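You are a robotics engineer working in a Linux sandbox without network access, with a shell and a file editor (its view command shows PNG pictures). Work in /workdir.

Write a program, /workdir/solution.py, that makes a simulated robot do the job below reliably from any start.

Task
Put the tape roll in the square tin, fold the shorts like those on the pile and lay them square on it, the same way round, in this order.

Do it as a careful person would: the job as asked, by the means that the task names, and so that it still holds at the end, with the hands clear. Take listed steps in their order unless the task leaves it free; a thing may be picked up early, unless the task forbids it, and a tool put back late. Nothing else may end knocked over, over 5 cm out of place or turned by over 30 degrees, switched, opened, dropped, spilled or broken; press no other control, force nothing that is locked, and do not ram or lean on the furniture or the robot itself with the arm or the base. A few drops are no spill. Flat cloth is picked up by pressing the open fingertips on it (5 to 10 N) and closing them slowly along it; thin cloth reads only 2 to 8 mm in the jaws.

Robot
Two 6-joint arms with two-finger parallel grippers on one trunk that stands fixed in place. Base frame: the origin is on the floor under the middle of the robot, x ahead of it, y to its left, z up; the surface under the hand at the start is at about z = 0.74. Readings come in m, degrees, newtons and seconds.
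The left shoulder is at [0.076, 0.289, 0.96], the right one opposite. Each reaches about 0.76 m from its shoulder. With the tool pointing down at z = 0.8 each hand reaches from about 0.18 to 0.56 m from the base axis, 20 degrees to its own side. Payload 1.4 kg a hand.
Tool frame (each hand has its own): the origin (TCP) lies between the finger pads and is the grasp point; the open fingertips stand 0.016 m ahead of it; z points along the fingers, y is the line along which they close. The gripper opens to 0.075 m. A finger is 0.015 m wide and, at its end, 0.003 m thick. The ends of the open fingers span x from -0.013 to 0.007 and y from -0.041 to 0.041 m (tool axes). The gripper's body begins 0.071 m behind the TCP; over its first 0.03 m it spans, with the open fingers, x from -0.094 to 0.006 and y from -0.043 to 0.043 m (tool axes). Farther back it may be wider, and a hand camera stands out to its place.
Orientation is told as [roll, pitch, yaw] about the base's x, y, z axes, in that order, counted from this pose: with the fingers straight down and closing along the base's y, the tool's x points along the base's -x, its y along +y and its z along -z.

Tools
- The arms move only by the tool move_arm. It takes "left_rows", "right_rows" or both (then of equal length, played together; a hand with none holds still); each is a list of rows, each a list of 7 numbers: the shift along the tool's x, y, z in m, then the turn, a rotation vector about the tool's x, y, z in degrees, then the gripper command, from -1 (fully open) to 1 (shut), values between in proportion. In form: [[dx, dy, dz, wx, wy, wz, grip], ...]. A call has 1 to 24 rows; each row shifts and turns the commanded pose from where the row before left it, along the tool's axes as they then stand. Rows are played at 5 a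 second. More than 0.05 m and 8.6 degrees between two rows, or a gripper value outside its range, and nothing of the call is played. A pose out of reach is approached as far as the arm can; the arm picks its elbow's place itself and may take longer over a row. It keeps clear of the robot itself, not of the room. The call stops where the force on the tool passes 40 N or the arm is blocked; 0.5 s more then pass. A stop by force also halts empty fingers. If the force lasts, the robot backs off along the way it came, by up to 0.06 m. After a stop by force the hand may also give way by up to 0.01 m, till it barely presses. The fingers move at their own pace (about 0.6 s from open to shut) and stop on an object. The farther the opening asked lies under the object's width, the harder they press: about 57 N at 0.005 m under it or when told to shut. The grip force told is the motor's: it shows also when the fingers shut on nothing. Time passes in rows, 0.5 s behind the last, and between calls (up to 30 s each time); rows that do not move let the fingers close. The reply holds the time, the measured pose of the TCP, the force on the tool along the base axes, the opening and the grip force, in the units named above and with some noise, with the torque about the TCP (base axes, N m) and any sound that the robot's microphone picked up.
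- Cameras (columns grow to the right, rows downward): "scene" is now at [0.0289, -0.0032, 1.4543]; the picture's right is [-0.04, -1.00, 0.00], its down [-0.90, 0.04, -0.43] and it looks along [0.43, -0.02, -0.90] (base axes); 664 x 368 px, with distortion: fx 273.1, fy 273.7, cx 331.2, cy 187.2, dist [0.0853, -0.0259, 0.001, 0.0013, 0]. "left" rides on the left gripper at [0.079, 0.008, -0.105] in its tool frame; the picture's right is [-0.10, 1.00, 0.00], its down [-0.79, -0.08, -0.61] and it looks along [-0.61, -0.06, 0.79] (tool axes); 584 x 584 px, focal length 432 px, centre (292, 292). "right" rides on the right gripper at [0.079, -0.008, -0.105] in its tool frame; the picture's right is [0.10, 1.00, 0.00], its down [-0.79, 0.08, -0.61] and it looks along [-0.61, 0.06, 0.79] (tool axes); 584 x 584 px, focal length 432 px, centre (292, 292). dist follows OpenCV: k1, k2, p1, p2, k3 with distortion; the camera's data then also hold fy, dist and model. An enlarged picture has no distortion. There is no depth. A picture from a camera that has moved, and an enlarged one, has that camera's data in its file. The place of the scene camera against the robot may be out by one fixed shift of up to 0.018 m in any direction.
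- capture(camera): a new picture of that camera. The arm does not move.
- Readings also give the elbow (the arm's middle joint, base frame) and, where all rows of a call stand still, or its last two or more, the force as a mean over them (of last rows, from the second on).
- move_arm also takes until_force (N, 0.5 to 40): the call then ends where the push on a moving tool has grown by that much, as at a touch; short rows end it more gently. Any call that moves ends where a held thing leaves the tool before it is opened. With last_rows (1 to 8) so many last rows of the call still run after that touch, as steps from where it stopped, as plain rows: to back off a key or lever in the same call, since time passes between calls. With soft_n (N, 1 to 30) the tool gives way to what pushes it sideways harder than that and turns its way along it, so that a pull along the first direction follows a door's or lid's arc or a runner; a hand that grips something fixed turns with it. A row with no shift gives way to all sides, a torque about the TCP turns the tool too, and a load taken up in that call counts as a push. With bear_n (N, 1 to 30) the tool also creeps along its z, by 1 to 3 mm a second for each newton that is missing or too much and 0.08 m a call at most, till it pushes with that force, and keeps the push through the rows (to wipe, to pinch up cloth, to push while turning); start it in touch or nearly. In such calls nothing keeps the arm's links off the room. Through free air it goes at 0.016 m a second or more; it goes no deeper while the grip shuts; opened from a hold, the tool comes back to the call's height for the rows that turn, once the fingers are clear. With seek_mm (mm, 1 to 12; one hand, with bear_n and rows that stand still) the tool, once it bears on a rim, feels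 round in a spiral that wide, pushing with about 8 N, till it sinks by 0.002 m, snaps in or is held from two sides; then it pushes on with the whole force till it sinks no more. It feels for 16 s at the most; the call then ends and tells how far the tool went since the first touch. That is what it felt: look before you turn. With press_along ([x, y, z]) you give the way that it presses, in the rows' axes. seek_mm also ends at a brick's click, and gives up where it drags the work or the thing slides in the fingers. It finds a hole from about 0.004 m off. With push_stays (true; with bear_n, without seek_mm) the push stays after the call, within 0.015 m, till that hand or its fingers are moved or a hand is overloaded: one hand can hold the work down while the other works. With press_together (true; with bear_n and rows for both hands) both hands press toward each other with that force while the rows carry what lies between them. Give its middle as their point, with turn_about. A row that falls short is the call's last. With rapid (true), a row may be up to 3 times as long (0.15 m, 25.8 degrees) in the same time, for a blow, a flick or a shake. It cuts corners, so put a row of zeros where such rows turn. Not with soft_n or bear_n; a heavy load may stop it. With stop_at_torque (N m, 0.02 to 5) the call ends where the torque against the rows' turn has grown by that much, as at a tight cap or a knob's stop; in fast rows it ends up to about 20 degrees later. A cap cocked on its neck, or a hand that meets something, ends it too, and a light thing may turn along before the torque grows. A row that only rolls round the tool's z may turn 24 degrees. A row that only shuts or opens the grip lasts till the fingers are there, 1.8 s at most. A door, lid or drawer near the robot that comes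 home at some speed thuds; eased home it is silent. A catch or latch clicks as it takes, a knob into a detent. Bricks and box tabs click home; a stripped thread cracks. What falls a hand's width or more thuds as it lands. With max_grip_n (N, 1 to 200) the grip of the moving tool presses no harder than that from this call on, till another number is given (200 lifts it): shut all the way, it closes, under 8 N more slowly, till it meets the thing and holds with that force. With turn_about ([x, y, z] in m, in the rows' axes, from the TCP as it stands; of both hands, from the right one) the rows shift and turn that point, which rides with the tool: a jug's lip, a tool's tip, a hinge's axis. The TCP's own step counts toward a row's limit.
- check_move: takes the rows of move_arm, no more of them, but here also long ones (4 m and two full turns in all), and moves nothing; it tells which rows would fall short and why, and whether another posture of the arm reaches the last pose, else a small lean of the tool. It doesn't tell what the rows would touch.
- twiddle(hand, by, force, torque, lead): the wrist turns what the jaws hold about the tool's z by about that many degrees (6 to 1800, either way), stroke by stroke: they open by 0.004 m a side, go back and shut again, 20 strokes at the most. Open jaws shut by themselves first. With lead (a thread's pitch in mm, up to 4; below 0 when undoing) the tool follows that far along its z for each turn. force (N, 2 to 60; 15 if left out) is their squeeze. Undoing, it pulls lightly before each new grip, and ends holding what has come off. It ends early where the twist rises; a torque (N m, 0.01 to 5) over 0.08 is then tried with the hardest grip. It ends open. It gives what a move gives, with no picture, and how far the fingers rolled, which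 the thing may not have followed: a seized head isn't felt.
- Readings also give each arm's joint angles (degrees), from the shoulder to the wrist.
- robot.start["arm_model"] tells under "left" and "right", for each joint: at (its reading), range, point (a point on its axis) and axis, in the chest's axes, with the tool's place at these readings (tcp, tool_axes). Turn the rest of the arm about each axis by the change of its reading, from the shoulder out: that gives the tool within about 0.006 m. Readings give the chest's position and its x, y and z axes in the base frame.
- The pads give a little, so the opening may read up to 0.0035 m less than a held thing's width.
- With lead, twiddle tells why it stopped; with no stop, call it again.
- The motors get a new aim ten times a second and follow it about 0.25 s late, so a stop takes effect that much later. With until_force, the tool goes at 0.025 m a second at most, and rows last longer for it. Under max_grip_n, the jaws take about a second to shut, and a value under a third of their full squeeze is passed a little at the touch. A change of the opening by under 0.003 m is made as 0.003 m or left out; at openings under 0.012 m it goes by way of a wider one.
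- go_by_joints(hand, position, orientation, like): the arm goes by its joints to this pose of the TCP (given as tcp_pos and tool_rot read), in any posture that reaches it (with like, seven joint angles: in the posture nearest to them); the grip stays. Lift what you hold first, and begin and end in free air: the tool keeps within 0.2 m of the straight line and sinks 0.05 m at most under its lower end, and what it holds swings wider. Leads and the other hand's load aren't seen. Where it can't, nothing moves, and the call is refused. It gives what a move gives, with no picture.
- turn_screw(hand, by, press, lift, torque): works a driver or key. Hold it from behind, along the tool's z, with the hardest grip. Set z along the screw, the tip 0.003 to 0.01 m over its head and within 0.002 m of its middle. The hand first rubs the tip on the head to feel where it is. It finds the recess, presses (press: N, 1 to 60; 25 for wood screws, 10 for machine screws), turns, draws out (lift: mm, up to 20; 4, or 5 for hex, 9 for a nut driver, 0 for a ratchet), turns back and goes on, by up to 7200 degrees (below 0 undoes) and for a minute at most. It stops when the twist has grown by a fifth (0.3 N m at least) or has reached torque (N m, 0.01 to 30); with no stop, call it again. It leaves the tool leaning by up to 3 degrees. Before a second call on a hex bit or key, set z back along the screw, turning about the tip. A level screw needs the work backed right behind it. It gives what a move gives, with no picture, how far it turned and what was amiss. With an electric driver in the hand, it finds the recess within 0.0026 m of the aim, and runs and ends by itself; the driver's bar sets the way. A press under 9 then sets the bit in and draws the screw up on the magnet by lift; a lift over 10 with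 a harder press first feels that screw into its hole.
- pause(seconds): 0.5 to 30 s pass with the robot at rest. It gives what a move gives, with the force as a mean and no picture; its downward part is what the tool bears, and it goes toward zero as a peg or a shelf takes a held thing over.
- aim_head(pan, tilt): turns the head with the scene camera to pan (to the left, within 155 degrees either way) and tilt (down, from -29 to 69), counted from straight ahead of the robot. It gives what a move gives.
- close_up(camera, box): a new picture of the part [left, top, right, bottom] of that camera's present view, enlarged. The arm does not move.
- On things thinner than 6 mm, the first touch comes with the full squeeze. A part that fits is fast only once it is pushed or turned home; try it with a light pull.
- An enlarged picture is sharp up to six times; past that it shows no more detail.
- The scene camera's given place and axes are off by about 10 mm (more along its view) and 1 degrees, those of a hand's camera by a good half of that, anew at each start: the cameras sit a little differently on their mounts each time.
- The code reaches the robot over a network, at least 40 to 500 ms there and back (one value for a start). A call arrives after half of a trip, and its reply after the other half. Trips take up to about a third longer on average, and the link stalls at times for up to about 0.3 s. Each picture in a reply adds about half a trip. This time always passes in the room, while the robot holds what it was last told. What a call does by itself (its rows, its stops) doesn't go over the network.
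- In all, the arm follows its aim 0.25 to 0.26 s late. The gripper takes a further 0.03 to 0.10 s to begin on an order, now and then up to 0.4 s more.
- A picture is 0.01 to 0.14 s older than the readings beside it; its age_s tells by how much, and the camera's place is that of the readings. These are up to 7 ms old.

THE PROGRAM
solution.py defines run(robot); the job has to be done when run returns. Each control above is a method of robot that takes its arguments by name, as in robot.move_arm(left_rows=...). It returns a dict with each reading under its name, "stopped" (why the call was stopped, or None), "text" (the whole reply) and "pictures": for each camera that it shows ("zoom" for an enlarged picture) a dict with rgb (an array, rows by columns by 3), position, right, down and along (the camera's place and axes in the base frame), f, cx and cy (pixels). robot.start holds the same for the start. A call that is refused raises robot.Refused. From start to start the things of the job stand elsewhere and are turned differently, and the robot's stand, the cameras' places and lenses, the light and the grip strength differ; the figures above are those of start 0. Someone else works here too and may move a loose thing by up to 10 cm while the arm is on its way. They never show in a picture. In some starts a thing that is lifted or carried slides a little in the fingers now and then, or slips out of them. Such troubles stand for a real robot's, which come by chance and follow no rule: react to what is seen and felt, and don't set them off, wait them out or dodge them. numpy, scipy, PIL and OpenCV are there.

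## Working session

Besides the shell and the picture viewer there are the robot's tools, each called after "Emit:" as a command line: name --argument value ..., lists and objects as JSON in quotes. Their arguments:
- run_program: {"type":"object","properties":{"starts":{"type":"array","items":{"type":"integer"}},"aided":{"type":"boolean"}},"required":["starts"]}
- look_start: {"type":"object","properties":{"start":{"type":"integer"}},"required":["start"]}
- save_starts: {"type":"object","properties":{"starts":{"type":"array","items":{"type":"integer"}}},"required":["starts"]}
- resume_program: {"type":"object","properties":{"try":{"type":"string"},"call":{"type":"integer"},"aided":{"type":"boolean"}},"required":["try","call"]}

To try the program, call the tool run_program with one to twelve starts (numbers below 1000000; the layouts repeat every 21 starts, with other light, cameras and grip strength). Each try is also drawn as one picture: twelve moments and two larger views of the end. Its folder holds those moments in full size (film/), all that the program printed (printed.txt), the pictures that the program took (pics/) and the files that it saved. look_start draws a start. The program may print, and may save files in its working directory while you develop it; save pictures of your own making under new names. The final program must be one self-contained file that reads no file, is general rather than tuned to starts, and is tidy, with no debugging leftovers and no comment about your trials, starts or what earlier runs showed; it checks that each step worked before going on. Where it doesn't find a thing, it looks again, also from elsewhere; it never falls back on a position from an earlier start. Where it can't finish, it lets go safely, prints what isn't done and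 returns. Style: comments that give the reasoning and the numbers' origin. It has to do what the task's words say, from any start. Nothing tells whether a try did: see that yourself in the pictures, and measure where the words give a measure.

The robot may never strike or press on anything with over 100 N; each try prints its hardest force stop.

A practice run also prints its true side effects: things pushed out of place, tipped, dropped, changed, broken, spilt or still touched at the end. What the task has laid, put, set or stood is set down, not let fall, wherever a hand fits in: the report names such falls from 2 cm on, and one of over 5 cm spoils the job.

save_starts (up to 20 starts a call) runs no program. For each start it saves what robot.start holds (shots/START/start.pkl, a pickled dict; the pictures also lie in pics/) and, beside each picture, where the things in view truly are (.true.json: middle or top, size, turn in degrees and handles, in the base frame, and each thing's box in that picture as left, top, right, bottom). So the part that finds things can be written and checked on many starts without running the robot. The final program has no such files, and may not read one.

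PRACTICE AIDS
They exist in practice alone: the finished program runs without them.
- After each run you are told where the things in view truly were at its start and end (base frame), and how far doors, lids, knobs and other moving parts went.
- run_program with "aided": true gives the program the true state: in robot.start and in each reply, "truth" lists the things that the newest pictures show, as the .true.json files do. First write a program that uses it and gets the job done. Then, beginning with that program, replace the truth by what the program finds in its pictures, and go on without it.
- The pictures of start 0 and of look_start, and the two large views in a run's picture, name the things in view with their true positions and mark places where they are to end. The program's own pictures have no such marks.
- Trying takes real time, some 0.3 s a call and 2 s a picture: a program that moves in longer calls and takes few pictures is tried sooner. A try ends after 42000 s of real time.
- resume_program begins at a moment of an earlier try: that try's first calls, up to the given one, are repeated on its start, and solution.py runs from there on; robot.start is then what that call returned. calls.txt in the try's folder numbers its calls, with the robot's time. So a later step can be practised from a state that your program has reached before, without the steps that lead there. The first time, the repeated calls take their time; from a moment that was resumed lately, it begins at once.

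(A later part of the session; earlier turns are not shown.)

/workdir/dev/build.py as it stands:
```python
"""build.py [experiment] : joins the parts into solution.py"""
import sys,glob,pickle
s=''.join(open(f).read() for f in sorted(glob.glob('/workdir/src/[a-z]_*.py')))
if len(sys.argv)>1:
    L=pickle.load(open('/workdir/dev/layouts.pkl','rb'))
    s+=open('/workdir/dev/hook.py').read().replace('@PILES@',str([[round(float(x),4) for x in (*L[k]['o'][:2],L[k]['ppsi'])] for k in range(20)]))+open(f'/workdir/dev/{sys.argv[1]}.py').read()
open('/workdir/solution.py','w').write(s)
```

```bash
cd /workdir && python dev/build.py && awk 'length>120' solution.py; wc solution.py; ls dev old; cat solution.py
```

```text
 1188  8826 63681 solution.py
dev:
areas.py
build.py
calib.py
chain.py
chain2.py
chain3.py
dry.py
dry10.py
dry11.py
dry12.py
dry2.py
dry3.py
dry4.py
dry5.py
dry6.py
dry7.py
dry8.py
dry9.py
drylib.py
e1.py
e10.py
e11.py
e12.py
e13.py
e14.py
e15.py
e16.py
e17.py
e18.py
e19.py
e2.py
e20.py
e21.py
e2b.py
e3.py
e4.py
e5.py
e6.py
e7.py
e8.py
e9.py
ed.py
ends.txt
endt.py
f1.py
faults.py
flat.pkl
fr.py
gap.py
grow.py
halt.py
hem.npy
hem.py
hem2.py
hem3.py
hem4.py
hist.py
hook.py
kin.py
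layouts.pkl
lib0.py
lib1.py
lifts.pkl
loc.py
loc2.py
loc3.py
loc4.py
loc5.py
loc6.py
loc7.py
logs.sh
m2.py
mid.py
mont.py
n1.py
n2.py
n3.py
opt.py
opt3.py
opt4.py
own.npy
p1.py
p2.py
p3.py
p4.py
p5.py
p5b.py
p6.py
p7.py
par.npy
par1.npy
par2.npy
piles.py
pin.py
ply.py
q1.py
q2.py
q3.py
q4.py
q5.py
q6.py
r1.py
r2.py
r3.py
rect.py
reg.py
rm.py
sc1.py
sc2.py
sc3.py
see1.py
see2.py
slid.py
swt.py
t1.py
t2.py
t3.py
t4.py
t5.py
t6.py
t7.py
thr.py
tin1.py
tops.py
trace.py
tw.py
tw2.py
u1.py
v.sh
var.py
vis.py
w1.py
w2.py
w3.py
w4.py
w5.py
w6.py
w7.py
w8.py
w9.py

old:
solution_038.py
solution_068.py
solution_076.py
solution_078.py
solution_085.py
src_021
src_022
src_022b
src_023
src_029
src_031
src_034
src_037
src_038
src_068
src_076
src_078
src_085
"""Put the tape roll in the tin, fold the shorts and lay them on the pile.

The shorts on the pile are folded twice: one leg over the other, then the legs
under the seat, so that the waistband shows on top at the far side. The left
hand makes the first fold in one stroke. For the second, both hands pinch up
the fold line and lift it, so that seat and legs hang side by side. They swing
them out to land flat across the pile's far edge, and draw them back into place.

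The scene camera gives the layout. It and the arms' readings are each out by
centimetres, so before every contact the hand's own camera tells where the
fingertips really are against the thing to be touched.

Lengths are in m, angles in degrees, places in the base frame. A pose is
(point, R): the middle of the fingertips' lower edge and the tool's axes.
"""
import re
from contextlib import suppress
from itertools import chain, pairwise, product

import cv2
import numpy as np
from scipy.ndimage import map_coordinates
from scipy.optimize import least_squares
from scipy.spatial import cKDTree
from scipy.spatial.transform import Rotation

TABLE = 0.74  # the height of its top
OPEN = 0.075  # the jaws' full opening
Z = np.array([0.0, 0.0, 1.0])
DOWN = np.diag([-1.0, 1.0, -1.0])  # the tool's axes at roll, pitch and yaw 0
SIDE = {"left": 1.0, "right": -1.0}


class Failed(Exception):
    """A step could not be done; the text says why."""


def first(choices, what):
    """The first of the ways to reach something."""
    for choice in choices:
        return choice
    raise Failed(f"{what} is out of reach")


# ------------------------------------------------------------------ geometry

def norm(v):
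    return np.linalg.norm(v, axis=-1)


def at(point, z):
    return np.array([point[0], point[1], z], float)


def axes(heading):
    """The level unit vectors along a heading and to the left of it."""
    c, s = np.cos(np.radians(heading)), np.sin(np.radians(heading))
    return np.array([c, s, 0.0]), np.array([-s, c, 0.0])


def heading_of(v):
    return np.degrees(np.arctan2(v[1], v[0]))


def rot(axis, degrees):
    return Rotation.from_rotvec(np.asarray(axis) / norm(axis) * degrees, degrees=True).as_matrix()


def turn_between(A, B):
    """The rotation vector from axes A to axes B, in A's axes."""
    return Rotation.from_matrix(A.T @ B).as_rotvec(degrees=True)


def slerp(A, B, t):
    return A @ Rotation.from_rotvec(t * turn_between(A, B), degrees=True).as_matrix()


def tool(heading, lean=0.0, roll=0.0):
    """Fingers down, their tips leaning toward a heading, rolled about themselves."""
    return rot(Z, heading) @ rot([0, 1, 0], -lean) @ rot(Z, roll) @ DOWN


def tip(R):
    """From the TCP to the lowest part of the fingers' ends (x -0.013 to 0.007, z 0.016)."""
    return R @ [np.clip(-0.003 - 0.1 * R[2, 0], -0.013, 0.007), 0, 0.016]


# ---------------------------------------------------------------- kinematics

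# Link lengths and joint ranges, read off robot.start["arm_model"].
SHOULDER, UPPER_ARM, FOREARM, WRIST, HAND, HAND_OFFSET = 0.02, 0.264, 0.2522, 0.074, 0.1663, 0.044
ELBOW_STRAIGHT = 13.76
LOWEST = np.array([-150, -85, 0, -84, -84, -115])
HIGHEST = np.array([150, 116, 172, 84, 84, 115])
# Shoulder to wrist is 0.516 with a straight elbow. Plans keep some of that in hand.
EASY, FAR, FULL = 0.495, 0.503, 0.511
STIFFNESS = np.array([80, 80, 80, 20, 20, 20])  # N m/rad: the joints' give under a press


def base(hand):
    return np.array([0.06, 0.3 * SIDE[hand], 0.96])


def bearing(hand, point):
    return heading_of(point - base(hand))


def joints(hand, point, R):
    """The joint angles for a pose, and the stretch from shoulder to wrist that it takes."""
    wrist = point - tip(R) - HAND * R[:, 2] - HAND_OFFSET * R[:, 0] - base(hand)
    out, across = axes(heading_of(wrist))
    sideways = R[:, 2] @ across
    link = R[:, 2] - sideways * across
    link /= norm(link)
    r, h = (wrist - WRIST * link) @ out - SHOULDER, (wrist - WRIST * link)[2]
    stretch, a, b = np.hypot(r, h), UPPER_ARM, FOREARM
    rise = np.arctan2(h, r) + np.arccos(np.clip((a * a + stretch ** 2 - b * b) / (2 * a * stretch), -1, 1))
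    bend = np.arccos(np.clip((stretch ** 2 - a * a - b * b) / (2 * a * b), -1, 1))
    q2, q3 = 90 - np.degrees(rise), ELBOW_STRAIGHT + np.degrees(bend)
    q4 = np.degrees(np.arctan2(-link[2], link @ out)) + 90 - q2 - q3
    x = np.cross(across, link)
    q6 = np.degrees(np.arctan2(np.cross(x, R[:, 0]) @ R[:, 2], x @ R[:, 0]))
    return np.array([heading_of(wrist), q2, q3, q4, np.degrees(np.arcsin(sideways)), q6]), stretch


def pose_at(hand, q):
    out, across = axes(q[0])
    upper, fore, link = (rot(across, -rise) @ out for rise in
                         (90 - q[1], 90 + ELBOW_STRAIGHT - q[1] - q[2], 90 - q[1] - q[2] - q[3]))
    z = np.cos(np.radians(q[4])) * link + np.sin(np.radians(q[4])) * across
    x = rot(z, q[5]) @ np.cross(across, link)
    R = np.column_stack([x, np.cross(z, x), z])
    wrist = base(hand) + SHOULDER * out + UPPER_ARM * upper + FOREARM * fore + WRIST * link
    return wrist + HAND * z + HAND_OFFSET * x + tip(R), R


def reaches(hand, point, R, limit=EASY):
    q, stretch = joints(hand, point, R)
    return stretch <= limit and np.all(q > LOWEST) and np.all(q < HIGHEST)


def leaned(hand, points, R):
    """R with the fingertips leaning outward just enough to reach all the points."""
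    across = axes(bearing(hand, points[0]))[1]
    leans = (rot(across, -lean) @ R for lean in range(0, 80, 2))
    return first((Q for Q in leans if all(reaches(hand, p, Q) for p in points)), f"the place {np.round(points[0], 2)}")


def yawed(hand, point, R):
    """The pose of a hand that leans in from its own side, turned ahead just enough to reach the point."""
    turned = (rot(Z, SIDE[hand] * yaw) @ R for yaw in range(30))
    return point, min(turned, key=lambda Q: max(FAR, joints(hand, point, Q)[1]))


def stretched(hand, point, R, limit=EASY):
    """R turned as little as needed toward the arm's own line, or None if nothing reaches."""
    if reaches(hand, point, R, limit):
        return R
    away = point - base(hand)
    straight = tool(bearing(hand, point) - 10 * SIDE[hand],
                    90 + np.degrees(np.arctan2(away[2], norm(away[:2]))), -90 * SIDE[hand])
    turned = (slerp(R, straight, t) for t in np.linspace(0.025, 1, 40))
    return next((Q for Q in turned if reaches(hand, point, Q, limit)), None)


def pitched(hand, point, R, axis, most):
    """R with the fingertips swung forward: less so close to the robot, and more in line with the arm far out."""
    limits = 0.492, 0.497, 0.502, 0.506  # the elbow straightens only as far as it must
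    near = (rot(axis, -pitch) @ R for pitch in np.arange(most, 20, -2))
    far = (stretched(hand, point, rot(axis, -most) @ R, limit) for limit in limits)
    ways = chain((Q for Q in near if reaches(hand, point, Q, limits[0])), (Q for Q in far if Q is not None))
    return first(ways, "the pile")


def pressing(hand, point, R, force):
    """The command that makes the soft arm rest at a pose and press straight down there.

    Aiming straight below the table would also skid and tilt the fingers, since
    the wrist gives four times as easily as the shoulder.
    """
    q = joints(hand, point, R)[0]
    lever = np.array([pose_at(hand, q + d)[0][2] - pose_at(hand, q - d)[0][2] for d in np.eye(6) / 2])
    return pose_at(hand, q - np.degrees(force * np.degrees(lever) / STIFFNESS))


# -------------------------------------------------------------------- motion

class Arms:
    """Plays paths given in the base frame. A waypoint is (point, R, opening)."""

    def __init__(self, robot):
        self.robot = robot
        self.reply = robot.pause(seconds=0.5)
        self.aim = {h: (*self.pose(h), OPEN if self.width(h) > 0.06 else 0.0) for h in SIDE}

    def pose(self, hand):
        R = Rotation.from_euler("xyz", self.reply[hand + "_tool_rot"], degrees=True).as_matrix() @ DOWN
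        return self.reply[hand + "_tcp_pos"] + tip(R), R

    def width(self, hand):
        return self.reply[hand + "_width"]

    def rows(self, paths, speed):
        """Cuts the paths into steps within move_arm's 0.05 m and 8.6 degrees: [(index, {hand: (row, waypoint)})]."""
        steps, last = [], dict(self.aim)
        for index, goals in enumerate(zip(*paths.values())):
            legs = {h: (last[h], goal) for h, goal in zip(paths, goals)}
            count = 1 + int(max(max(norm(q - tip(Q) - p + tip(R)) / 0.0495, norm(turn_between(R, Q)) / 8.5)
                                for (p, R, _), (q, Q, _) in legs.values()) / speed)
            for t in np.arange(1, count + 1) / count:
                step = {}
                for h, ((p, R, _), (q, Q, opening)) in legs.items():
                    way, before, S = q - tip(Q) - p + tip(R), last[h][1], slerp(R, Q, t)
                    last[h] = (p - tip(R) + t * way + tip(S), S, opening)
                    row = [*before.T @ way / count, *turn_between(before, S), np.clip(1 - 2 * opening / OPEN, -1, 1)]
                    step[h] = ([round(float(x), 6) for x in row], last[h])
                steps.append((index, step))
        return steps

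    def play(self, paths, cloth=False, **options):
        """Plays the hands' paths together and tells whether they ran to their end.

        Cloth that settles in the jaws is reported as having left them, so with
        cloth such a stop is played through; the caller checks the opening. So is
        a row that falls short by no more than the soft arms miss their aim anyway.
        """
        def eased(hand, point, R, opening):
            """A waypoint just out of reach would end the call, so it is turned, or drawn in, till it is within."""
            for short in np.arange(0, 0.08, 0.005):
                nearer = point - short * axes(bearing(hand, point))[0]
                Q = stretched(hand, nearer, R, FULL)
                if Q is not None:
                    return nearer, Q, opening
            return point, R, opening

        paths = {h: [eased(h, *w) for w in path] for h, path in paths.items()}
        for _ in range(12):
            steps = self.rows(paths, 3 if options.get("rapid") else 1)
            batch = steps[:24]
            self.reply = self.robot.move_arm(**{h + "_rows": [s[h][0] for _, s in batch] for h in paths}, **options)
            stopped = self.reply["stopped"]
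            stop = stopped or " ".join(line for line in self.reply["text"].splitlines() if "out of reach" in line)
            row = re.search(r"row (\d+)", stop)
            played = min(int(row.group(1)) if row else 1, len(batch)) if stop else len(batch)
            index, step = batch[played - 1]
            self.aim.update({h: step[h][1] for h in paths})
            if stop:
                # After a stop the rows count from where the arms are, also those of an arm that stood still.
                for h in SIDE if stopped else paths:
                    self.aim[h] = *self.pose(h), self.aim[h][2]
            if stopped:
                if not (cloth and "left the tool" in stop):
                    return False
            elif np.any(np.float64(re.findall(r"short by ([\d.]+) m and ([\d.]+)", stop) or 0) > (0.012, 5)):
                return False
            elif played == len(steps):
                return True
            else:
                index = steps[played][0]
            paths = {h: path[index:] for h, path in paths.items()}
        return False

    def go(self, goals, step=0.04, **options):
        """Straight lines to a waypoint for each hand, in rows of the given length."""
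        count = 1 + int(max(norm(goal[0] - self.aim[h][0]) for h, goal in goals.items()) / step)
        return self.play({h: [(self.aim[h][0] + t * (p - self.aim[h][0]), slerp(self.aim[h][1], R, t), opening)
                              for t in np.arange(1, count + 1) / count]
                          for h, (p, R, opening) in goals.items()}, **options)

    def shift(self, hands, by, **options):
        return self.go({h: (self.aim[h][0] + by, *self.aim[h][1:]) for h in hands}, **options)

    def grip(self, hands, *openings, **options):
        return self.play({h: [(*self.aim[h][:2], w) for w in openings] for h in hands}, **options)

    def travel(self, goals):
        """A quick way through free air. Even steps of the joints keep within their ranges."""
        ends = {h: (joints(h, *self.aim[h][:2])[0], joints(h, *goal[:2])[0]) for h, goal in goals.items()}
        pace = [9, 11, 15, 18, 18, 22]  # degrees a row: the more a joint carries, the slower it goes
        count = 1 + int(max(np.max(abs(b - a) / pace) for a, b in ends.values()))
        paths = {h: [] for h in goals}
        for h, (a, b) in ends.items():
            start, end = self.aim[h][0], goals[h][0]
            for t in np.arange(1, count) / count:
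                q = a + t * (b - a)
                arch = min(0.06, 0.3 * norm((end - start)[:2])) * np.sin(np.pi * t)
                while pose_at(h, q)[0][2] < min(start[2] + t * (end[2] - start[2]) + arch, 0.92) and q[1] > LOWEST[1]:
                    q[1] -= 1
                paths[h].append((*pose_at(h, q), goals[h][2]))
            paths[h].append(goals[h])
        return self.play(paths, rapid=True)

    def park(self):
        """Swings the open hands up and outward, out of the scene camera's view of the table."""
        goals = {h: (at(base(h) + 0.3 * axes(75 * SIDE[h])[0], 0.99), tool(75 * SIDE[h], 10), OPEN) for h in SIDE}
        goals = {h: goal for h, goal in goals.items() if norm(goal[0] - self.aim[h][0]) > 0.02}
        if goals and not self.travel(goals):
            for h in goals:
                self.shift([h], 0.05 * Z)
                self.travel({h: goals[h]})
< truncated lines 464-1121 >
... off the plate: a degree gains 0.004.
        Q = leaned("left", [end - 0.06 * shorts.v], rot(shorts.v, overhang(end - 0.02 * shorts.u, R) / 0.004) @ R)
        end -= 0.1 * (Q - R)[:, 2] @ shorts.u * shorts.u  # ten degrees of added lean land the leg 0.017 farther ahead
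        way, offset = -0.04 * (shorts.v + Z), {"left": 0.04 * Z - 0.028 * shorts.u}
        end, Q = self.sight({"left": (end, Q)}, offset, way, garments)["left"]  # later the held cloth hides it
        start, R = self.sight({"left": (start, R)}, offset, way, garments)["left"]
        for attempt in range(4):
            hold = {"left": (start - 0.005 * attempt * shorts.v, R)}
            self.hover(hold, way, 0.05)
            bite = self.pinch(hold, 0.05, {"left": 10 + 2 * attempt})["left"]
            if self.arms.width("left") > ONE_PLY:
                break
            self.unpinch({"left": start}, 0.05)
        else:
            raise Failed("the fingers don't get hold of the left leg")

        # A bite that lies farther in than planned has to end as much farther in on the other side.
        deeper = (start - bite[0]) @ shorts.v * shorts.v
        start, end = start - deeper, end + deeper
        # A low stroke rolls the fold along instead of lifting the other leg.
        stroke = [(start + t * (end - start) + 0.03 * np.sin(np.pi * t) * shorts.u +
                   (0.03 + 0.035 * min(1, 5 * t, 5 - 5 * t)) * Z, slerp(R, Q, t * t), 0) for t in np.linspace(0, 1, 19)]
        stroke.append((end + 0.01 * Z, Q, 0))
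        if not self.arms.play({"left": stroke}, cloth=True) or self.arms.width("left") < EMPTY:
            raise Failed("the left leg slipped out of the fingers")
        # The edge stands up in the jaws; the inner finger wipes it down on its way out.
        sweep = [(0, 0.01), (0.015, 0.01), (0.03, 0.01), (0.045, 0.01), (0.055, 0.013), (0.055, 0.05), (0.05, 0.09)]
        self.arms.play({"left": [(end - s * shorts.v + z * Z, Q, 0.03) for s, z in sweep]}, cloth=True)
        if shorts.coordinates(self.garments(HALVED)[0].outline)[1].max() > 0.04:
            raise Failed("the left half of the shorts didn't come over")

    def fold_line(self, halved, pile):
        """The hands' poses at the two ends of the second fold's line: where they bite, and where they let go."""
        shorts = self.shorts
        fold, seam = shorts.crossings(halved, -0.23, 0.02).max(), shorts.crossings(halved, -0.26).min()
        holds, ends = {}, {}
        # One hand holds beside the crotch's slit, the other near the side seam.
        for h, v in (("left", fold - 0.04), ("right", seam + 0.028)):
            p, shut = shorts.point(-SEAT[h] - OPEN / 2, v), shorts.point(-SEAT[h], v)
            # The first fold stands up as the shorts hang, and so is aimed a little past the pile's.
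            end = pile.point(SETBACK[h], 0.012 + v - fold, PILE_TOP)
            # The hands close along the legs and lean in from the sides, by 26 degrees to keep their bodies
            # apart. An arm that has to reach across to the pile would twist the cloth there, so its hand
            # leans more: up to 38 degrees, at which its camera still clears the table.
            least = int(np.clip(SIDE[h] * (pile.heading - bearing(h, end)) - 14, 26, 38))
            # Fingers that land askew crease the cloth on a slant and leave a pucker, so a lean comes before a yaw.
            stances = product(range(0, 46, 5), range(least, 39))
            # The near finger is tilted down: only under load does it take the lower leg along.
            grips = [rot(shorts.v, -2) @ tool(shorts.heading - SIDE[h] * (90 - yaw), lean) for yaw, lean in stances]
            # The elbow straightens only as far as it must; the scene camera may also see the place 0.02 too far off.
            R = first((R for limit in FAR + np.linspace(0, 0.02, 5) for R in grips
                       if reaches(h, p, R, limit) and reaches(h, *yawed(h, shut, R), limit)), "the shorts' middle")
            # Jaws that had to bite askew come down square, or they would hold their corner up.
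            holds[h], ends[h] = (p, R), (end, rot(Z, pile.heading - heading_of(SIDE[h] * R[:, 1])) @ R)
        return holds, ends

    def take_up(self):
        """Takes hold of the second fold's line. Gives the pile, and the hands' true poses at the end of the lay."""
        shorts = self.shorts
        halved, pile = self.garments(HALVED)
        garments = with_hems(halved, shorts), pile
        pile = pile_frame(pile)
        holds, ends = self.fold_line(garments[0], pile)

        # The empty hands sight the pile first: later the shorts hang in front of their cameras.
        offsets = {h: 0.012 * pile.u + 0.045 * SIDE[h] * pile.v + 0.05 * Z for h in SIDE}
        self.sight({h: (p, pitched(h, p + 0.02 * pile.u, R, pile.v, 55)) for h, (p, R) in ends.items()},
                   offsets, -0.04 * (pile.u + Z), garments, 0)
        at_pile = dict(self.misread)
        self.arms.shift(SIDE, 0.06 * Z)
        offsets = {h: 0.04 * SIDE[h] * shorts.v - 0.085 * shorts.u + 0.06 * Z for h in SIDE}  # to see the hems too
        way = 0.03 * shorts.v - 0.04 * Z
        holds = self.sight(holds, offsets, way, garments)
        self.misread = at_pile

        self.hover(holds, way, OPEN)
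        bites = self.pinch_both_legs(holds)
        return pile, {h: (p + (bites[h] - holds[h][0]) @ shorts.v * pile.v, R) for h, (p, R) in ends.items()}

    def pinch_both_legs(self, holds):
        """Bites and lifts a little till both hands have both plies, and gives the points where they took them."""
        u, v = self.shorts.u, self.shorts.v
        # To take the lower leg along needs a harder press than one ply, most of all at the open side.
        forces = {"left": 22, "right": 26}
        # The upper ply slides under a moving finger. The far finger stays put, to keep the waist flush.
        slide = OPEN / 2 * u
        thin = list(SIDE)
        # A bite that fails leaves a ridge and draws the edge in, so the next ones lie beside it and farther in.
        for beyond, inward in ((0, 0), (0.003, 0.008), (-0.002, 0.014), (0.009, 0.012)):
            bites = {h: (holds[h][0] + beyond * u - inward * SIDE[h] * v, holds[h][1]) for h in thin}
            for h, (_, Q) in self.pinch(bites, OPEN, forces, slide).items():
                # The drag of a loaded near finger tips the hand by about 7 degrees; a next bite makes up for less.
                p, R = holds[h]
                holds[h] = p, rot(v, R @ turn_between(R, Q) @ v - 7) @ R
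            low = dict(self.arms.aim)
            self.arms.shift(SIDE, 0.06 * Z, step=0.025, cloth=True)
            # On the left the crotch seam carries the lower leg along; on the right only the jaws do.
            missed = fringe(self.hand_picture("right"), self.arms.pose("right")[0]) > 95  # 0.03 at the fingertips
            thin = [h for h in SIDE if self.arms.width(h) < TWO_PLIES or h == "right" and missed]
            if not thin:
                return {h: low[h][0] for h in SIDE}
            self.arms.go(low, step=0.02, cloth=True)
            self.unpinch({h: holds[h][0] + beyond * u for h in thin}, OPEN)
        raise Failed("the fingers don't get hold of both legs")

    def lay_on_pile(self):
        """Lifts the shorts by the fold line, lands them across the pile's far edge and draws them back smooth."""
        pile, ends = self.retried(self.take_up)
        # From each hand's true place to its command, which also draws the fold line taut.
        offsets = {h: 0.008 * SIDE[h] * pile.v - self.misread[h][0] for h in SIDE}

        def poses(ahead, height, leftward=0.0):
            """The fingers point forward, along the cloth, as far as the grippers' bodies clear the pile."""
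            points = {h: p + ahead * pile.u + leftward * pile.v + height * Z + offsets[h] for h, (p, _) in ends.items()}
            pitch = np.interp(height, [0.02, 0.12], [55, 70])
            return {h: (p, pitched(h, p, ends[h][1], pile.v, pitch), 0) for h, p in points.items()}

        def swing(far):
            """The swing that lands this far out, if the arms reach it.

            Landing a little to the right and drawing left pulls out the legs' corners.
            """
            scale = min(1, (pile.origin[0] + far - NEAREST) / STROKE)
            with suppress(Failed):
                return [poses(far + scale * ahead, up, -0.22 * far) for ahead, up in SWING]

        # A drag of 0.12 smooths the cloth, and one of over 0.155 would take the pile along. At full stretch
        # the left hand twists the cloth, so the last of the reach is used only for a short drag or a short stroke.
        reach = first(filter(swing, np.arange(0.155, 0, -0.005)), "the pile")
        far = min(reach, max(np.clip(reach - 0.015, 0.05, 0.12), NEAREST + STROKE - pile.origin[0]))
        short = min(0.05, far - 0.015)  # where the drag halts for a look, so a bad landing can be done again
        for _ in range(4):
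            self.swing_down(swing(far))
            for h in SIDE:  # the arms sag
                offsets[h][2] = (self.arms.aim[h][0] - self.arms.pose(h)[0] - self.misread[h][0])[2]
            self.arms.go(poses(far - 0.015, 0.038, -0.22 * far), step=0.015, cloth=True)
            self.arms.go(poses(max(far - 0.035, short), 0.036), step=0.015, cloth=True)
            self.arms.go(poses(short, 0.026), step=0.015, cloth=True)
            aside = self.side_offset(pile)
            if aside is not None:
                break

        # Sliding cloth follows the hands sideways as a whole, with some slack; the fold has to stay over the pile too.
        to_go = np.mean([(p - self.arms.pose(h)[0] - self.misread[h][0]) @ pile.v for h, (p, _) in ends.items()])
        trim = 0.0 if aside is None else np.clip(-1.2 * aside - 0.7 * to_go, -0.013, 0.009)
        # The soft arms trail their commands; the last stretches make up for that, but keep the fold line taut.
        for (ahead, height), onward in pairwise([(short, 0.026), (0.4 * short, 0.022), (0, 0.018)]):
            lag = {h: p + ahead * pile.u + trim * pile.v + height * Z - self.resight(h, pile)
                   for h, (p, _) in ends.items()}
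            apart = min(0, (lag["left"] - lag["right"]) @ pile.v / 2)
            for h in SIDE:
                offsets[h] += lag[h] - SIDE[h] * apart * pile.v
            self.arms.go(poses(*onward), step=0.01, cloth=True)
        # The jaws open only a little, so as not to dig into the pile, and back off along the fingers.
        self.arms.grip(SIDE, 0.025)
        self.arms.play({h: [(p + s * (Z - R[:, 2]), R, opening) for s in (0.01, 0.024, 0.04, 0.07)]
                        for h, (p, R, opening) in self.arms.aim.items()}, cloth=True)
        if aside is None:
            raise Failed("the shorts won't land stretched out")
        self.check_stack(pile)

    def swing_down(self, swing):
        """Lifts the shorts clear of the table, carries them to the start of the swing and lands them."""
        carry, down = {}, {}
        for h in SIDE:
            # A row that turned by 25 degrees would be cut in two and go at half the speed, so the hand
            # keeps one attitude where it can, and else keeps near to that at the top of the swing.
            points, attitudes, _ = map(list, zip(*(waypoints[h] for waypoints in swing)))
            kept = attitudes[-2]
            attitudes[:-2] = [kept if reaches(h, p, kept) else Q for p, Q in zip(points, attitudes[:-2])]
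            for i, j in chain(pairwise(range(len(swing))[-3::-1]), pairwise((-3, -2, -1))):
                turn = norm(turn_between(attitudes[i], attitudes[j]))
                attitudes[j] = slerp(attitudes[i], attitudes[j], 21 / max(21, turn))
            start, *down[h] = [(p, R, 0) for p, R in zip(points, attitudes)]
            (p, R, _), (q, Q, _) = self.arms.aim[h], start
            # Up first, to clear the tin and the pile; then across, slowing down so that the shorts hang still.
            carry[h] = [(at(p + (q - p) * t ** 2.5, p[2] + (q[2] - p[2]) * min(1, 1.6 * t)),
                         slerp(R, Q, min(1, 1.4 * t)), 0) for t in np.sin(np.linspace(0, np.pi / 2, 19)[1:])]
        if not self.arms.play(carry, cloth=True):
            raise Failed("an arm is blocked")
        if min(self.arms.width(h) for h in SIDE) < EMPTY:
            raise Failed("the shorts slipped out of the fingers")
        self.robot.pause(seconds=0.5)
        self.rest = {h: waypoint[:2] for h, waypoint in swing[-1].items()}
        self.arms.play(down, cloth=True, rapid=True)

    def side_offset(self, pile):
        """How far left of the pile's the shorts' waist and hem lie between them, or None if they landed in a heap.

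        Stretched out and 0.05 short of their place, they show beyond the pile's waist edge.
        """
        def cloth_across(u, right):
            line = np.arange(right, 0.07, CELL)
            pixels = project(pic, [pile.point(u, v, PILE_TOP) for v in line])
            return line[map_coordinates(blue(pic["rgb"]), pixels.T[::-1], order=0) > 0]

        pic = self.scene_picture()
        along, across = pile.coordinates(pile.cloth.outline)
        band = cloth_across(along[abs(across + WAIST / 2) < 0.04].max() + 0.003, -0.07 - WAIST)
        if len(band) * CELL < 0.8 * WAIST:
            return None
        waist = band.mean() + WAIST / 2
        # The pile is widest 0.17 from its near edge. A hem that is flush with it lies higher, and seems 0.008 out.
        hem = cloth_across(0.17, across.min() - 0.06).min(initial=across.min()) - across.min() + 0.008
        # The waist follows the hands more closely than the hem; off to the right, it is still over the pile.
        return 0.6 * max(waist, waist / 2) + 0.4 * hem

    def check_stack(self, pile):
        """All the cloth in view has to lie in one stack, within 0.025 of the pile's edges."""
        stacks = self.search("the pile", lambda pic: cloths(pic, PILED[0], 0.055) or None)
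        # The drag may have taken the pile along; 0.05 is as far as a thing may be out of place.
        slid = np.clip(-min(pile.coordinates(s.outline)[0].min() for s in stacks), 0, 0.05)
        over = max(np.percentile(pile.cloth.distance(s.outline + slid * pile.u), 95) for s in stacks)
        if over > 0.025:
            raise Failed(f"the shorts stand out past the pile by {100 * over:.0f} cm")


def run(robot):
    job = Job(robot)
    steps = {"put the tape roll in the tin": job.stow_tape,
             "fold one leg of the shorts over the other": lambda: job.retried(job.fold_in_half, 4),
             "fold the shorts across and lay them square on the pile": job.lay_on_pile}
    try:
        job.retried(job.check_cameras)
        for name in list(steps):
            steps[name]()
            del steps[name]
    except (Failed, robot.Refused) as reason:
        with suppress(robot.Refused):
            job.withdraw()
        print(f"Not done: {'; '.join(steps)}. Reason: {reason}")
```

```bash
cd /workdir && sed -n 318,700p solution.py
```

```text
    if "dist" in pic:
        k1, k2, p1, p2, k3 = pic["dist"]
        r2 = np.minimum(x * x + y * y, 2.5)  # outside the picture the polynomial would fold back
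        s = 1 + k1 * r2 + k2 * r2 ** 2 + k3 * r2 ** 3
        x, y = x * s + 2 * p1 * x * y + p2 * (r2 + 2 * x * x), y * s + p1 * (r2 + 2 * y * y) + 2 * p2 * x * y
    return np.stack([pic["f"] * x + pic["cx"], pic.get("fy", pic["f"]) * y + pic["cy"]], -1)


def ground(pic, pixels, z):
    """Where the rays through pixels of an undistorted picture meet the height z."""
    x, y = ((pixels - [pic["cx"], pic["cy"]]) / pic["f"]).T
    rays = pic["along"] + np.outer(x, pic["right"]) + np.outer(y, pic["down"])
    return pic["position"] + rays * ((z - pic["position"][2]) / np.minimum(rays[:, 2], -1e-3))[:, None]


def on_table(pic):
    """The place on the table for each pixel."""
    shape = pic["rgb"].shape
    return ground(pic, np.indices(shape[:2])[::-1].reshape(2, -1).T, TABLE).reshape(shape)


def camera_axes(pic):
    return np.array([pic["right"], pic["down"], pic["along"]])


def moved(pic, shift, turn=(0, 0, 0), about=(0, 0, 0)):
    """The picture with its camera shifted, and turned (in radians) about a point."""
    Q = Rotation.from_rotvec(turn).as_matrix()
    return {**pic, "position": about + Q @ (np.asarray(pic["position"]) - about) + shift,
            **{k: Q @ pic[k] for k in ("right", "down", "along")}}


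def channels(rgb):
    return np.moveaxis(cv2.GaussianBlur(np.asarray(rgb, np.float32), (0, 0), 0.8), -1, 0)


def blue(rgb):
    """Cloth. The colour tests are ratios, for any light, with a floor against grain."""
    r, g, b = channels(rgb)
    return np.uint8(b - np.maximum(r, g) > 7 + 0.11 * b)


def red(rgb):
    r, g, b = channels(rgb)
    return np.uint8(r - np.maximum(g, b) > 8 + 0.3 * r)


def square(size):
    return np.ones((size, size), np.uint8)


class TopView:
    """A picture redrawn from above, as if all in it lay at the height z."""

    def __init__(self, pic, z, low=(0.05, -0.7), high=(1.05, 0.8)):
        self.pic, self.low = pic, np.array(low[:2])
        X, Y = np.meshgrid(np.arange(low[0], high[0], CELL), np.arange(low[1], high[1], CELL))
        pixels = np.float32(project(pic, np.stack([X, Y, np.full_like(X, z)], -1)))
        self.seen = cv2.remap(pic.get("free", np.ones(pic["rgb"].shape[:2], np.uint8)), pixels, None, cv2.INTER_NEAREST)
        self.rgb = cv2.remap(np.float32(pic["rgb"]), pixels, None, cv2.INTER_LINEAR)

    def cell(self, points):
        return (np.asarray(points)[..., :2] - self.low) / CELL

    def place(self, cells):
        xy = self.low + np.asarray(cells, float) * CELL
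        return np.concatenate([xy, np.zeros_like(xy[..., :1])], -1)


def find_tape(pic, **region):
    """The middle of the red ring, 0.05 across and 0.019 high, or None."""
    view = TopView(pic, TABLE + 0.01, **region)
    rings = cv2.findContours(red(view.rgb), cv2.RETR_EXTERNAL, cv2.CHAIN_APPROX_NONE)[0]
    found = []
    for ring in rings:
        m = cv2.moments(cv2.convexHull(ring))
        area = m["m00"] * CELL ** 2  # 0.002 from above, more with its side in view
        if 0.0012 < area < 0.0045 and cv2.minEnclosingCircle(ring)[1] * CELL < 0.045:
            found.append((abs(area - 0.0025), view.place([m["m10"] / m["m00"], m["m01"] / m["m00"]])))
    return min(found, key=lambda f: f[0])[1] if found else None


def find_tin(pic, least, **region):
    """The middle and heading of the tin, or None.

    Its colour is much like the table's, so it is found by its rim: four edges
    in a square of 0.108, 0.03 up, round a plain floor. Four clear edges score 1.
    """
    view = TopView(pic, TABLE + 0.03, **region)
    usable = cv2.erode(view.seen & ~(blue(view.rgb) | red(view.rgb)), square(7))
    gy, gx = np.gradient(np.log(channels(view.rgb)[0] + 15) / 0.05)
    X, Y = np.meshgrid(*[np.arange(-40, 41) * CELL] * 2)

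    def mean(contrast, where):
        return cv2.filter2D(np.float32(np.tanh(np.maximum(contrast, 0)) * usable), -1,
                            np.float32(where / where.sum()), borderType=cv2.BORDER_CONSTANT).clip(0)

    clutter = mean(np.hypot(gx, gy), np.hypot(X, Y) < 0.03)
    best = None
    for heading in range(-45, 45, 5):
        sides = [mean(abs(c * gx + s * gy) - abs(c * gy - s * gx),
                      (abs(c * X + s * Y - 0.054) < 0.0026) & (abs(c * Y - s * X) < 0.046))
                 for c, s, _ in (axes(heading + a)[0] for a in (0, 90, 180, 270))]
        _, score, _, cell = cv2.minMaxLoc(np.mean(np.sqrt(sides), axis=0) ** 2 - 0.5 * clutter)
        if score > least:
            least, best = score, (view.place(cell), heading)
    return best


class Cloth:
    """A patch of cloth in a scene picture, taken as an upright slab between two heights."""

    def __init__(self, view, contour, levels):
        self.view, self.levels = view, levels
        self.outline = view.place(contour[:, 0])
        self.area = cv2.contourArea(contour) * CELL ** 2
        self.mask = mask = cv2.drawContours(np.zeros_like(view.seen), [contour], 0, 1, -1)
        outside, inside = (cv2.distanceTransform(m, cv2.DIST_L2, cv2.DIST_MASK_PRECISE) for m in (1 - mask, mask))
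        self.field = cv2.GaussianBlur(outside - inside, (0, 0), 1.0) * CELL

    def distance(self, points):
        """How far the points lie outside the outline; below 0 inside."""
        cells = self.view.cell(points)[:, ::-1]
        within = np.clip(cells, 0, np.array(self.field.shape) - 1)
        return map_coordinates(self.field, within.T, order=1) + norm(cells - within) * CELL


def cloths(pic, low, high):
    """The garments that a scene picture shows whole, for edges this far above the table."""
    views = [TopView(pic, TABLE + z) for z in (low, high)]
    mask = cv2.morphologyEx(blue(views[0].rgb) & blue(views[1].rgb), cv2.MORPH_OPEN, square(3))
    found = [Cloth(views[0], c, (TABLE + low, TABLE + high))
             for c in cv2.findContours(mask, cv2.RETR_EXTERNAL, cv2.CHAIN_APPROX_NONE)[0]
             if cv2.contourArea(c) * CELL ** 2 > 0.04]  # folded shorts cover 0.07 square metres
    return [c for c in found if views[0].seen[cv2.dilate(c.mask, square(5)) > 0].all()]


def edge(outline, out, start, end):
    """A point on the outline's side that faces `out`, between two fractions of its breadth, and its normal."""
    along = outline @ np.cross(Z, out)
    cuts = along.min() + np.ptp(along) * np.linspace(start, end, 16)
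    strips = (outline[(along >= a) & (along <= b)] for a, b in zip(cuts, cuts[1:]))
    points = np.array([strip[np.argmax(strip @ out)] for strip in strips if len(strip)])
    dx, dy, x, y = cv2.fitLine(np.float32(points[:, :2] * 1000), cv2.DIST_HUBER, 0, 0.01, 0.001)[:, 0]
    normal = np.array([dy, -dx, 0], float)
    return np.array([x, y, 0]) / 1000, normal * np.sign(normal @ out)


class Frame:
    """Level axes that lie with a garment: u toward the waistband, v to the left."""

    def __init__(self, cloth, origin, heading):
        self.cloth, self.origin, self.heading = cloth, origin, heading
        self.u, self.v = axes(heading)

    def point(self, u, v, z=TABLE):
        return at(self.origin + u * self.u + v * self.v, z)

    def coordinates(self, points):
        return (points - self.origin) @ self.u, (points - self.origin) @ self.v

    def crossings(self, cloth, u, within=0.004):
        """The v of the points of a cloth's outline that lie at this u."""
        along, across = self.coordinates(cloth.outline)
        if abs(along - u).min() >= within:
            raise Failed("the shorts don't lie where they did")
        return across[abs(along - u) < within]


def pile_frame(cloth):
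    """From the pile's near left corner, where its two folds meet.

    The heading comes from the left and far sides: the near one also shows the lower pair.
    """
    outline = cloth.outline
    u, v = axes(min(range(-44, 45), key=lambda a: np.prod(np.ptp(outline @ np.transpose(axes(a)), axis=0))))
    near, _ = edge(outline, -u, 0.1, 0.8)
    left, to_left = edge(outline, v, 0.15, 0.85)
    _, ahead = edge(outline, u, 0.5, 0.92)  # the waistband is the left part of the far side
    heading = (heading_of(to_left) - 90 + heading_of(ahead)) / 2
    u, v = axes(heading)
    return Frame(cloth, (near @ u) * u + (left @ v) * v, heading)


def fit_pattern(cloth):
    """The spread-out shorts' frame, and the rise and turn of the scene camera that give them their true cut.

    Uncorrected, that camera's errors stretch or shrink lengths on the table by some per cent.
    """
    camera = cloth.view.pic["position"]
    rays = cloth.outline[::8] + cloth.levels[0] * Z - camera
    corners, sides = PATTERN[:-1], np.diff(PATTERN, axis=0)

    def mismatch(x):
        turned = Rotation.from_rotvec(at(x[4:], 0)).apply(rays)
        points = camera + turned * (rays[:, 2:] - x[3]) / turned[:, 2:]
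        along, across = Frame(cloth, at(x, 0), x[2]).coordinates(points)
        offsets = np.c_[along, abs(across)][:, None] - corners
        feet = np.clip((offsets * sides).sum(-1) / norm(sides) ** 2, 0, 1)[..., None] * sides
        return np.r_[norm(offsets - feet).min(axis=1), 0.1 * x[3:]]

    waist, ahead = edge(cloth.outline, axes(0)[0], 0.38, 0.62)
    x = [*waist[:2], heading_of(ahead), 0, 0, 0]
    for stray in (0.01, 0.002):  # hidden or rumpled parts lie farther off, and count little
        x = least_squares(mismatch, x, x_scale=[1, 1, 100, 1, 1, 1], loss="cauchy", f_scale=stray).x
    return Frame(cloth, at(x, 0), x[2]), x[3], at(x[4:], 0)


def with_hems(cloth, shorts):
    """The shorts' patch, with the legs continued to their full length where the robot's dark plate hides them."""
    view = cloth.view
    bright = channels(view.rgb).min(axis=0)
    hidden = np.uint8(bright < 0.5 * np.median(bright[cv2.dilate(cloth.mask, square(21)) > cloth.mask]))
    hidden = cv2.dilate(cv2.morphologyEx(hidden & ~blue(view.rgb), cv2.MORPH_OPEN, square(11)), square(9))
    rows, columns = np.indices(hidden.shape)
    u, v = shorts.coordinates(view.place(np.stack([columns, rows], -1)))
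    mask = cloth.mask.copy()
    strips = np.round(v / CELL)
    legs = np.unique(strips[(mask > 0) & (cv2.dilate(hidden, square(7)) > 0)])
    mask[(hidden > 0) & np.isin(strips, legs) & (u > -LENGTH) & (u < -LENGTH / 2)] = 1
    return Cloth(view, max(cv2.findContours(mask, cv2.RETR_EXTERNAL, cv2.CHAIN_APPROX_NONE)[0], key=len), cloth.levels)


def mount_error(pic, point, R):
    """How far a hand's camera sits from its given place (tool axes), or None.

    It is the shift that puts the open fingertips where they show against cloth.
    """
    tips = np.array([point - tip(R) + R @ [0.007, y, 0.016] for y in (-0.039, 0.039)])
    bright = channels(pic["rgb"]).max(axis=0)
    cloth = cv2.medianBlur(blue(pic["rgb"]), 5)
    if not cloth.any():
        return None
    dark = cv2.morphologyEx(np.uint8(bright < np.median(bright[cloth > 0])) & ~cloth, cv2.MORPH_OPEN, square(7))
    seen = []
    for corner in project(pic, tips).astype(int) - 80:  # a centimetre of error is about 30 pixels
        window = dark[corner[1]:corner[1] + 200, corner[0]:corner[0] + 160]
        _, labels, stats, _ = cv2.connectedComponentsWithStats(window)
        if len(stats) < 2:
            return None
        rows, columns = np.nonzero(labels == 1 + np.argmax(stats[1:, cv2.CC_STAT_AREA]))
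        seen.append(corner + [columns[rows < rows.min() + 4].mean(), rows.min() - 1])
    fit = least_squares(lambda d: (project(moved(pic, R @ d), tips) - seen).ravel(), np.zeros(3), x_scale=0.01)
    return fit.x if abs(fit.fun).max() < 8 else None


def free_view(pic, point, R, opening):
    """The part of a hand's picture that its fingers and its body leave free."""
    def pixels(corners):
        return project(pic, point - tip(R) + np.array(corners) @ R.T).astype(np.int32)

    free = np.zeros(pic["rgb"].shape[:2], np.uint8)
    free[4:pixels([[0.006, 0, -0.045]])[0, 1], 4:-4] = 1
    finger = np.array([[0.007, 0.037, 0.016], [0.007, 0.042, 0.016], [-0.013, 0.036, 0.016],
                       [-0.05, 0.034, -0.06], [0.007, 0.066, -0.045]]) - [0, (OPEN - opening) / 2, 0]
    for side in (-1, 1):
        hull = cv2.convexHull(pixels(finger * [1, side, 1]))
        cv2.polylines(cv2.fillPoly(free, [hull], 0), [hull], True, 0, 30)
    return free


def cloth_mask(pic):
    """The cloth in a hand's picture, and where it could show."""
    cloth = cv2.medianBlur(blue(pic["rgb"]), 7)
    bright = channels(pic["rgb"]).max(axis=0)
    bright /= np.percentile(bright[cloth > 0], 70) if cloth.any() else 255
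    hidden = PLATE + (0.07 if pic["position"][0] < PLATE + 0.04 else -0.04)  # seen from behind, it hides more
    plate = np.uint8((bright < 0.7) & (on_table(pic)[..., 0] < hidden)) & ~cloth
    free = pic["free"] & ~cv2.dilate(cv2.morphologyEx(plate, cv2.MORPH_OPEN, square(17)), square(21))
    # Deep shade on cloth and the gaps between its layers are too dark to show a colour.
    cloth |= (bright < 0.2) & cv2.dilate(cloth, square(61))
    cloth |= cv2.morphologyEx(cloth, cv2.MORPH_CLOSE, square(31)) & (bright < 0.5)
    patches = cv2.connectedComponents(free & ~cloth)[1]
    cloth |= (np.bincount(patches.ravel(), (bright < 0.5).ravel() - 0.9) > 0)[patches]
    patches = cv2.connectedComponents(cv2.morphologyEx(cloth & free, cv2.MORPH_CLOSE, square(9)))[1]
    large = np.bincount(patches.ravel(), blue(pic["rgb"]).ravel()) > 2000  # not the blue specks about the room
    return np.uint8(large[patches] & (patches > 0)), cv2.erode(free, square(5))


def fringe(pic, point):
    """How many pixels of cloth show between the lifted fingertips and the bare table.

    A held edge is drawn in to the jaws; a ply that they have missed hangs far below them.
    """
    column, row = project(pic, point).astype(int)
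    cloth = cv2.morphologyEx(cv2.medianBlur(blue(pic["rgb"]), 7), cv2.MORPH_CLOSE, square(11))[:row - 10]
    patches = cv2.connectedComponents(1 - cloth)[1]
    bare = np.argwhere(np.isin(patches, patches[0]) & (patches > 0))
    return norm(bare - [row, column]).min(initial=row)


def locate(pic, point, R, garments, likely=(0.02, 0.02, 0.009, 0.045, 0.045, 0.055)):
    """The true pose, among the scene picture's garments, of a hand that reads (point, R), or None.

    The hand is shifted, and turned about its wrist, where most of its error
    arises, till the cloth's edges in its picture fall on their outlines.
    The likely sizes of shift and turn are in m and radians.
    """
    cloth, free = cloth_mask(pic)
    wrist = point - (HAND + WRIST / 2) * R[:, 2]

    def sample(mask, spacing):
        pixels = np.argwhere(mask)[:, ::-1]
        return pixels[np.unique(pixels // spacing @ [1000, 1], return_index=True)[1]]

    def distance(error, pixels):
        """From the outlines, against the doubt that grows with slant (for the cloth's height) and range."""
        camera = moved(pic, *np.split(error * likely, 2), wrist)
        rays = ground(camera, pixels, TABLE) - camera["position"]
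        doubt = 0.001 + 0.003 * norm(rays[:, :2]) / abs(rays[:, 2]) + 0.005 * np.minimum(norm(rays), 0.6)
        return np.min([g.distance(ground(camera, pixels, z)) for g in garments for z in g.levels], axis=0) / doubt

    area, rim = sample(free, 20), sample((cv2.dilate(cloth, square(3)) - cloth) & free, 10)
    if len(rim) < 25:
        return None
    sign = np.where(cloth[area[:, 1], area[:, 0]], 1, -1)

    def refined(error):
        """Neighbours on an edge err alike, so each counts half; the arctangent mutes strays, gently at first."""
        for reach in (2, 1):
            fit = least_squares(lambda e: np.r_[reach * np.arctan(distance(e, rim) / 2 / reach), e], error, max_nfev=20)
            error = fit.x
        return fit

    # An outline with steps in it nearly fits in several ways, so the best of many guesses are all followed up.
    guesses = sorted(np.random.default_rng(0).normal(size=(400, 6)) * [1.5, 1.5, 1, 1, 1, 1],
                     key=lambda error: np.clip(distance(error, area) * sign, 0, 3).sum() + error @ error)
    fit = min(map(refined, guesses[:12]), key=lambda f: f.cost)
    shift, turn = np.split(fit.x * likely, 2)
    Q = Rotation.from_rotvec(turn).as_matrix()
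    fitting = np.mean(abs(distance(fit.x, rim)) < 1.5)
    effect = np.c_[np.eye(3), np.cross(np.eye(3), point - wrist).T] * likely
    unsure = np.sqrt(np.diag(effect @ np.linalg.inv(fit.jac.T @ fit.jac) @ effect.T))  # large along a lone edge
    return (wrist + shift + Q @ (point - wrist), Q @ R) if fitting > 0.7 and unsure.max() < 0.009 else None


# ------------------------------------------------------------------- the job

VIEWS = [(0, 60), (0, 52), (-15, 62), (15, 62), (-30, 55)]  # the head's pan and tilt; the first shows the whole table
FLAT, HALVED, PILED = (0.003, 0.007), (0.004, 0.010), (0.007, 0.026)  # heights between which cloth edges lie
WAIST = 0.195  # the breadth of the folded waistband
PILE_TOP = TABLE + 0.032  # two pairs, each 0.016 thick
# From the waist edge to the fingertips; the cloth in the jaws makes up the pile's depth of 0.278.
# The slight slant turns the legs outward, since they draw in while they hang.
SEAT = {"left": 0.229, "right": 0.232}
SETBACK = {"left": 0.015, "right": 0.005}  # from the pile's near edge to where the fingertips let go
# A hand's camera and the corners of its body, from its fingertips and in the tool's axes.
HAND_CORNERS = np.array([(0.082, 0, -0.121)] + [(x, y, -0.087) for x in (-0.091, 0.009) for y in (-0.043, 0.043)])
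EMPTY = 0.001  # the most that shut jaws read with nothing in them
ONE_PLY, TWO_PLIES = 0.0015, 0.0028  # the least that the jaws read on a ridge of this cloth, and on two

# The hands' way, a row for each point: (ahead of where they land, up from the pile). The hanging shorts are
# a pendulum of 0.8 s, or four rows: one stroke back and one forward swing them out ahead, and brought down
# just then, they land stretched out. The way ends high enough for the soft arms to sag and overshoot by 0.04.
SWING = [(-0.03, 0.32), (-0.125, 0.3), (-0.22, 0.32), (-0.09, 0.28), (0, 0.32), (0, 0.18), (0, 0.067)]
STROKE = -min(SWING)[0]
NEAREST = 0.33  # closer to the robot than this, the left wrist would meet the right arm


def overhang(point, R):
    """How far a hand would reach back over the robot's plate, which blinds its camera and stops its body."""
    return max(0, PLATE + 0.012 - point[0] - (HAND_CORNERS @ R[0]).min())


def clearance(point, tin):
    """How far a point lies outside the tin's rim; below 0 inside."""
    middle, heading = tin
    return np.max(abs(np.array(axes(heading)) @ (point - middle))) - 0.055


class Job:
    def __init__(self, robot):
        self.robot, self.arms = robot, Arms(robot)
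        self.views, self.head = list(VIEWS), None
        self.mount = {h: np.zeros(3) for h in SIDE}
        self.scene_error = 0.0, np.zeros(3)  # the scene camera's true rise, and its turn in its own axes
        self.misread = {}  # the shift and turn from each hand's reading to its true pose, at its last sighting
        self.rest = {}  # where each hand could put down what it holds
        self.shorts = None  # their frame as they lay flat; the right leg stays there through the first fold

    def retried(self, step, times=3):
        """Runs a step that begins with a fresh look; after a failure it looks from another angle."""
        for _ in range(times - 1):
```

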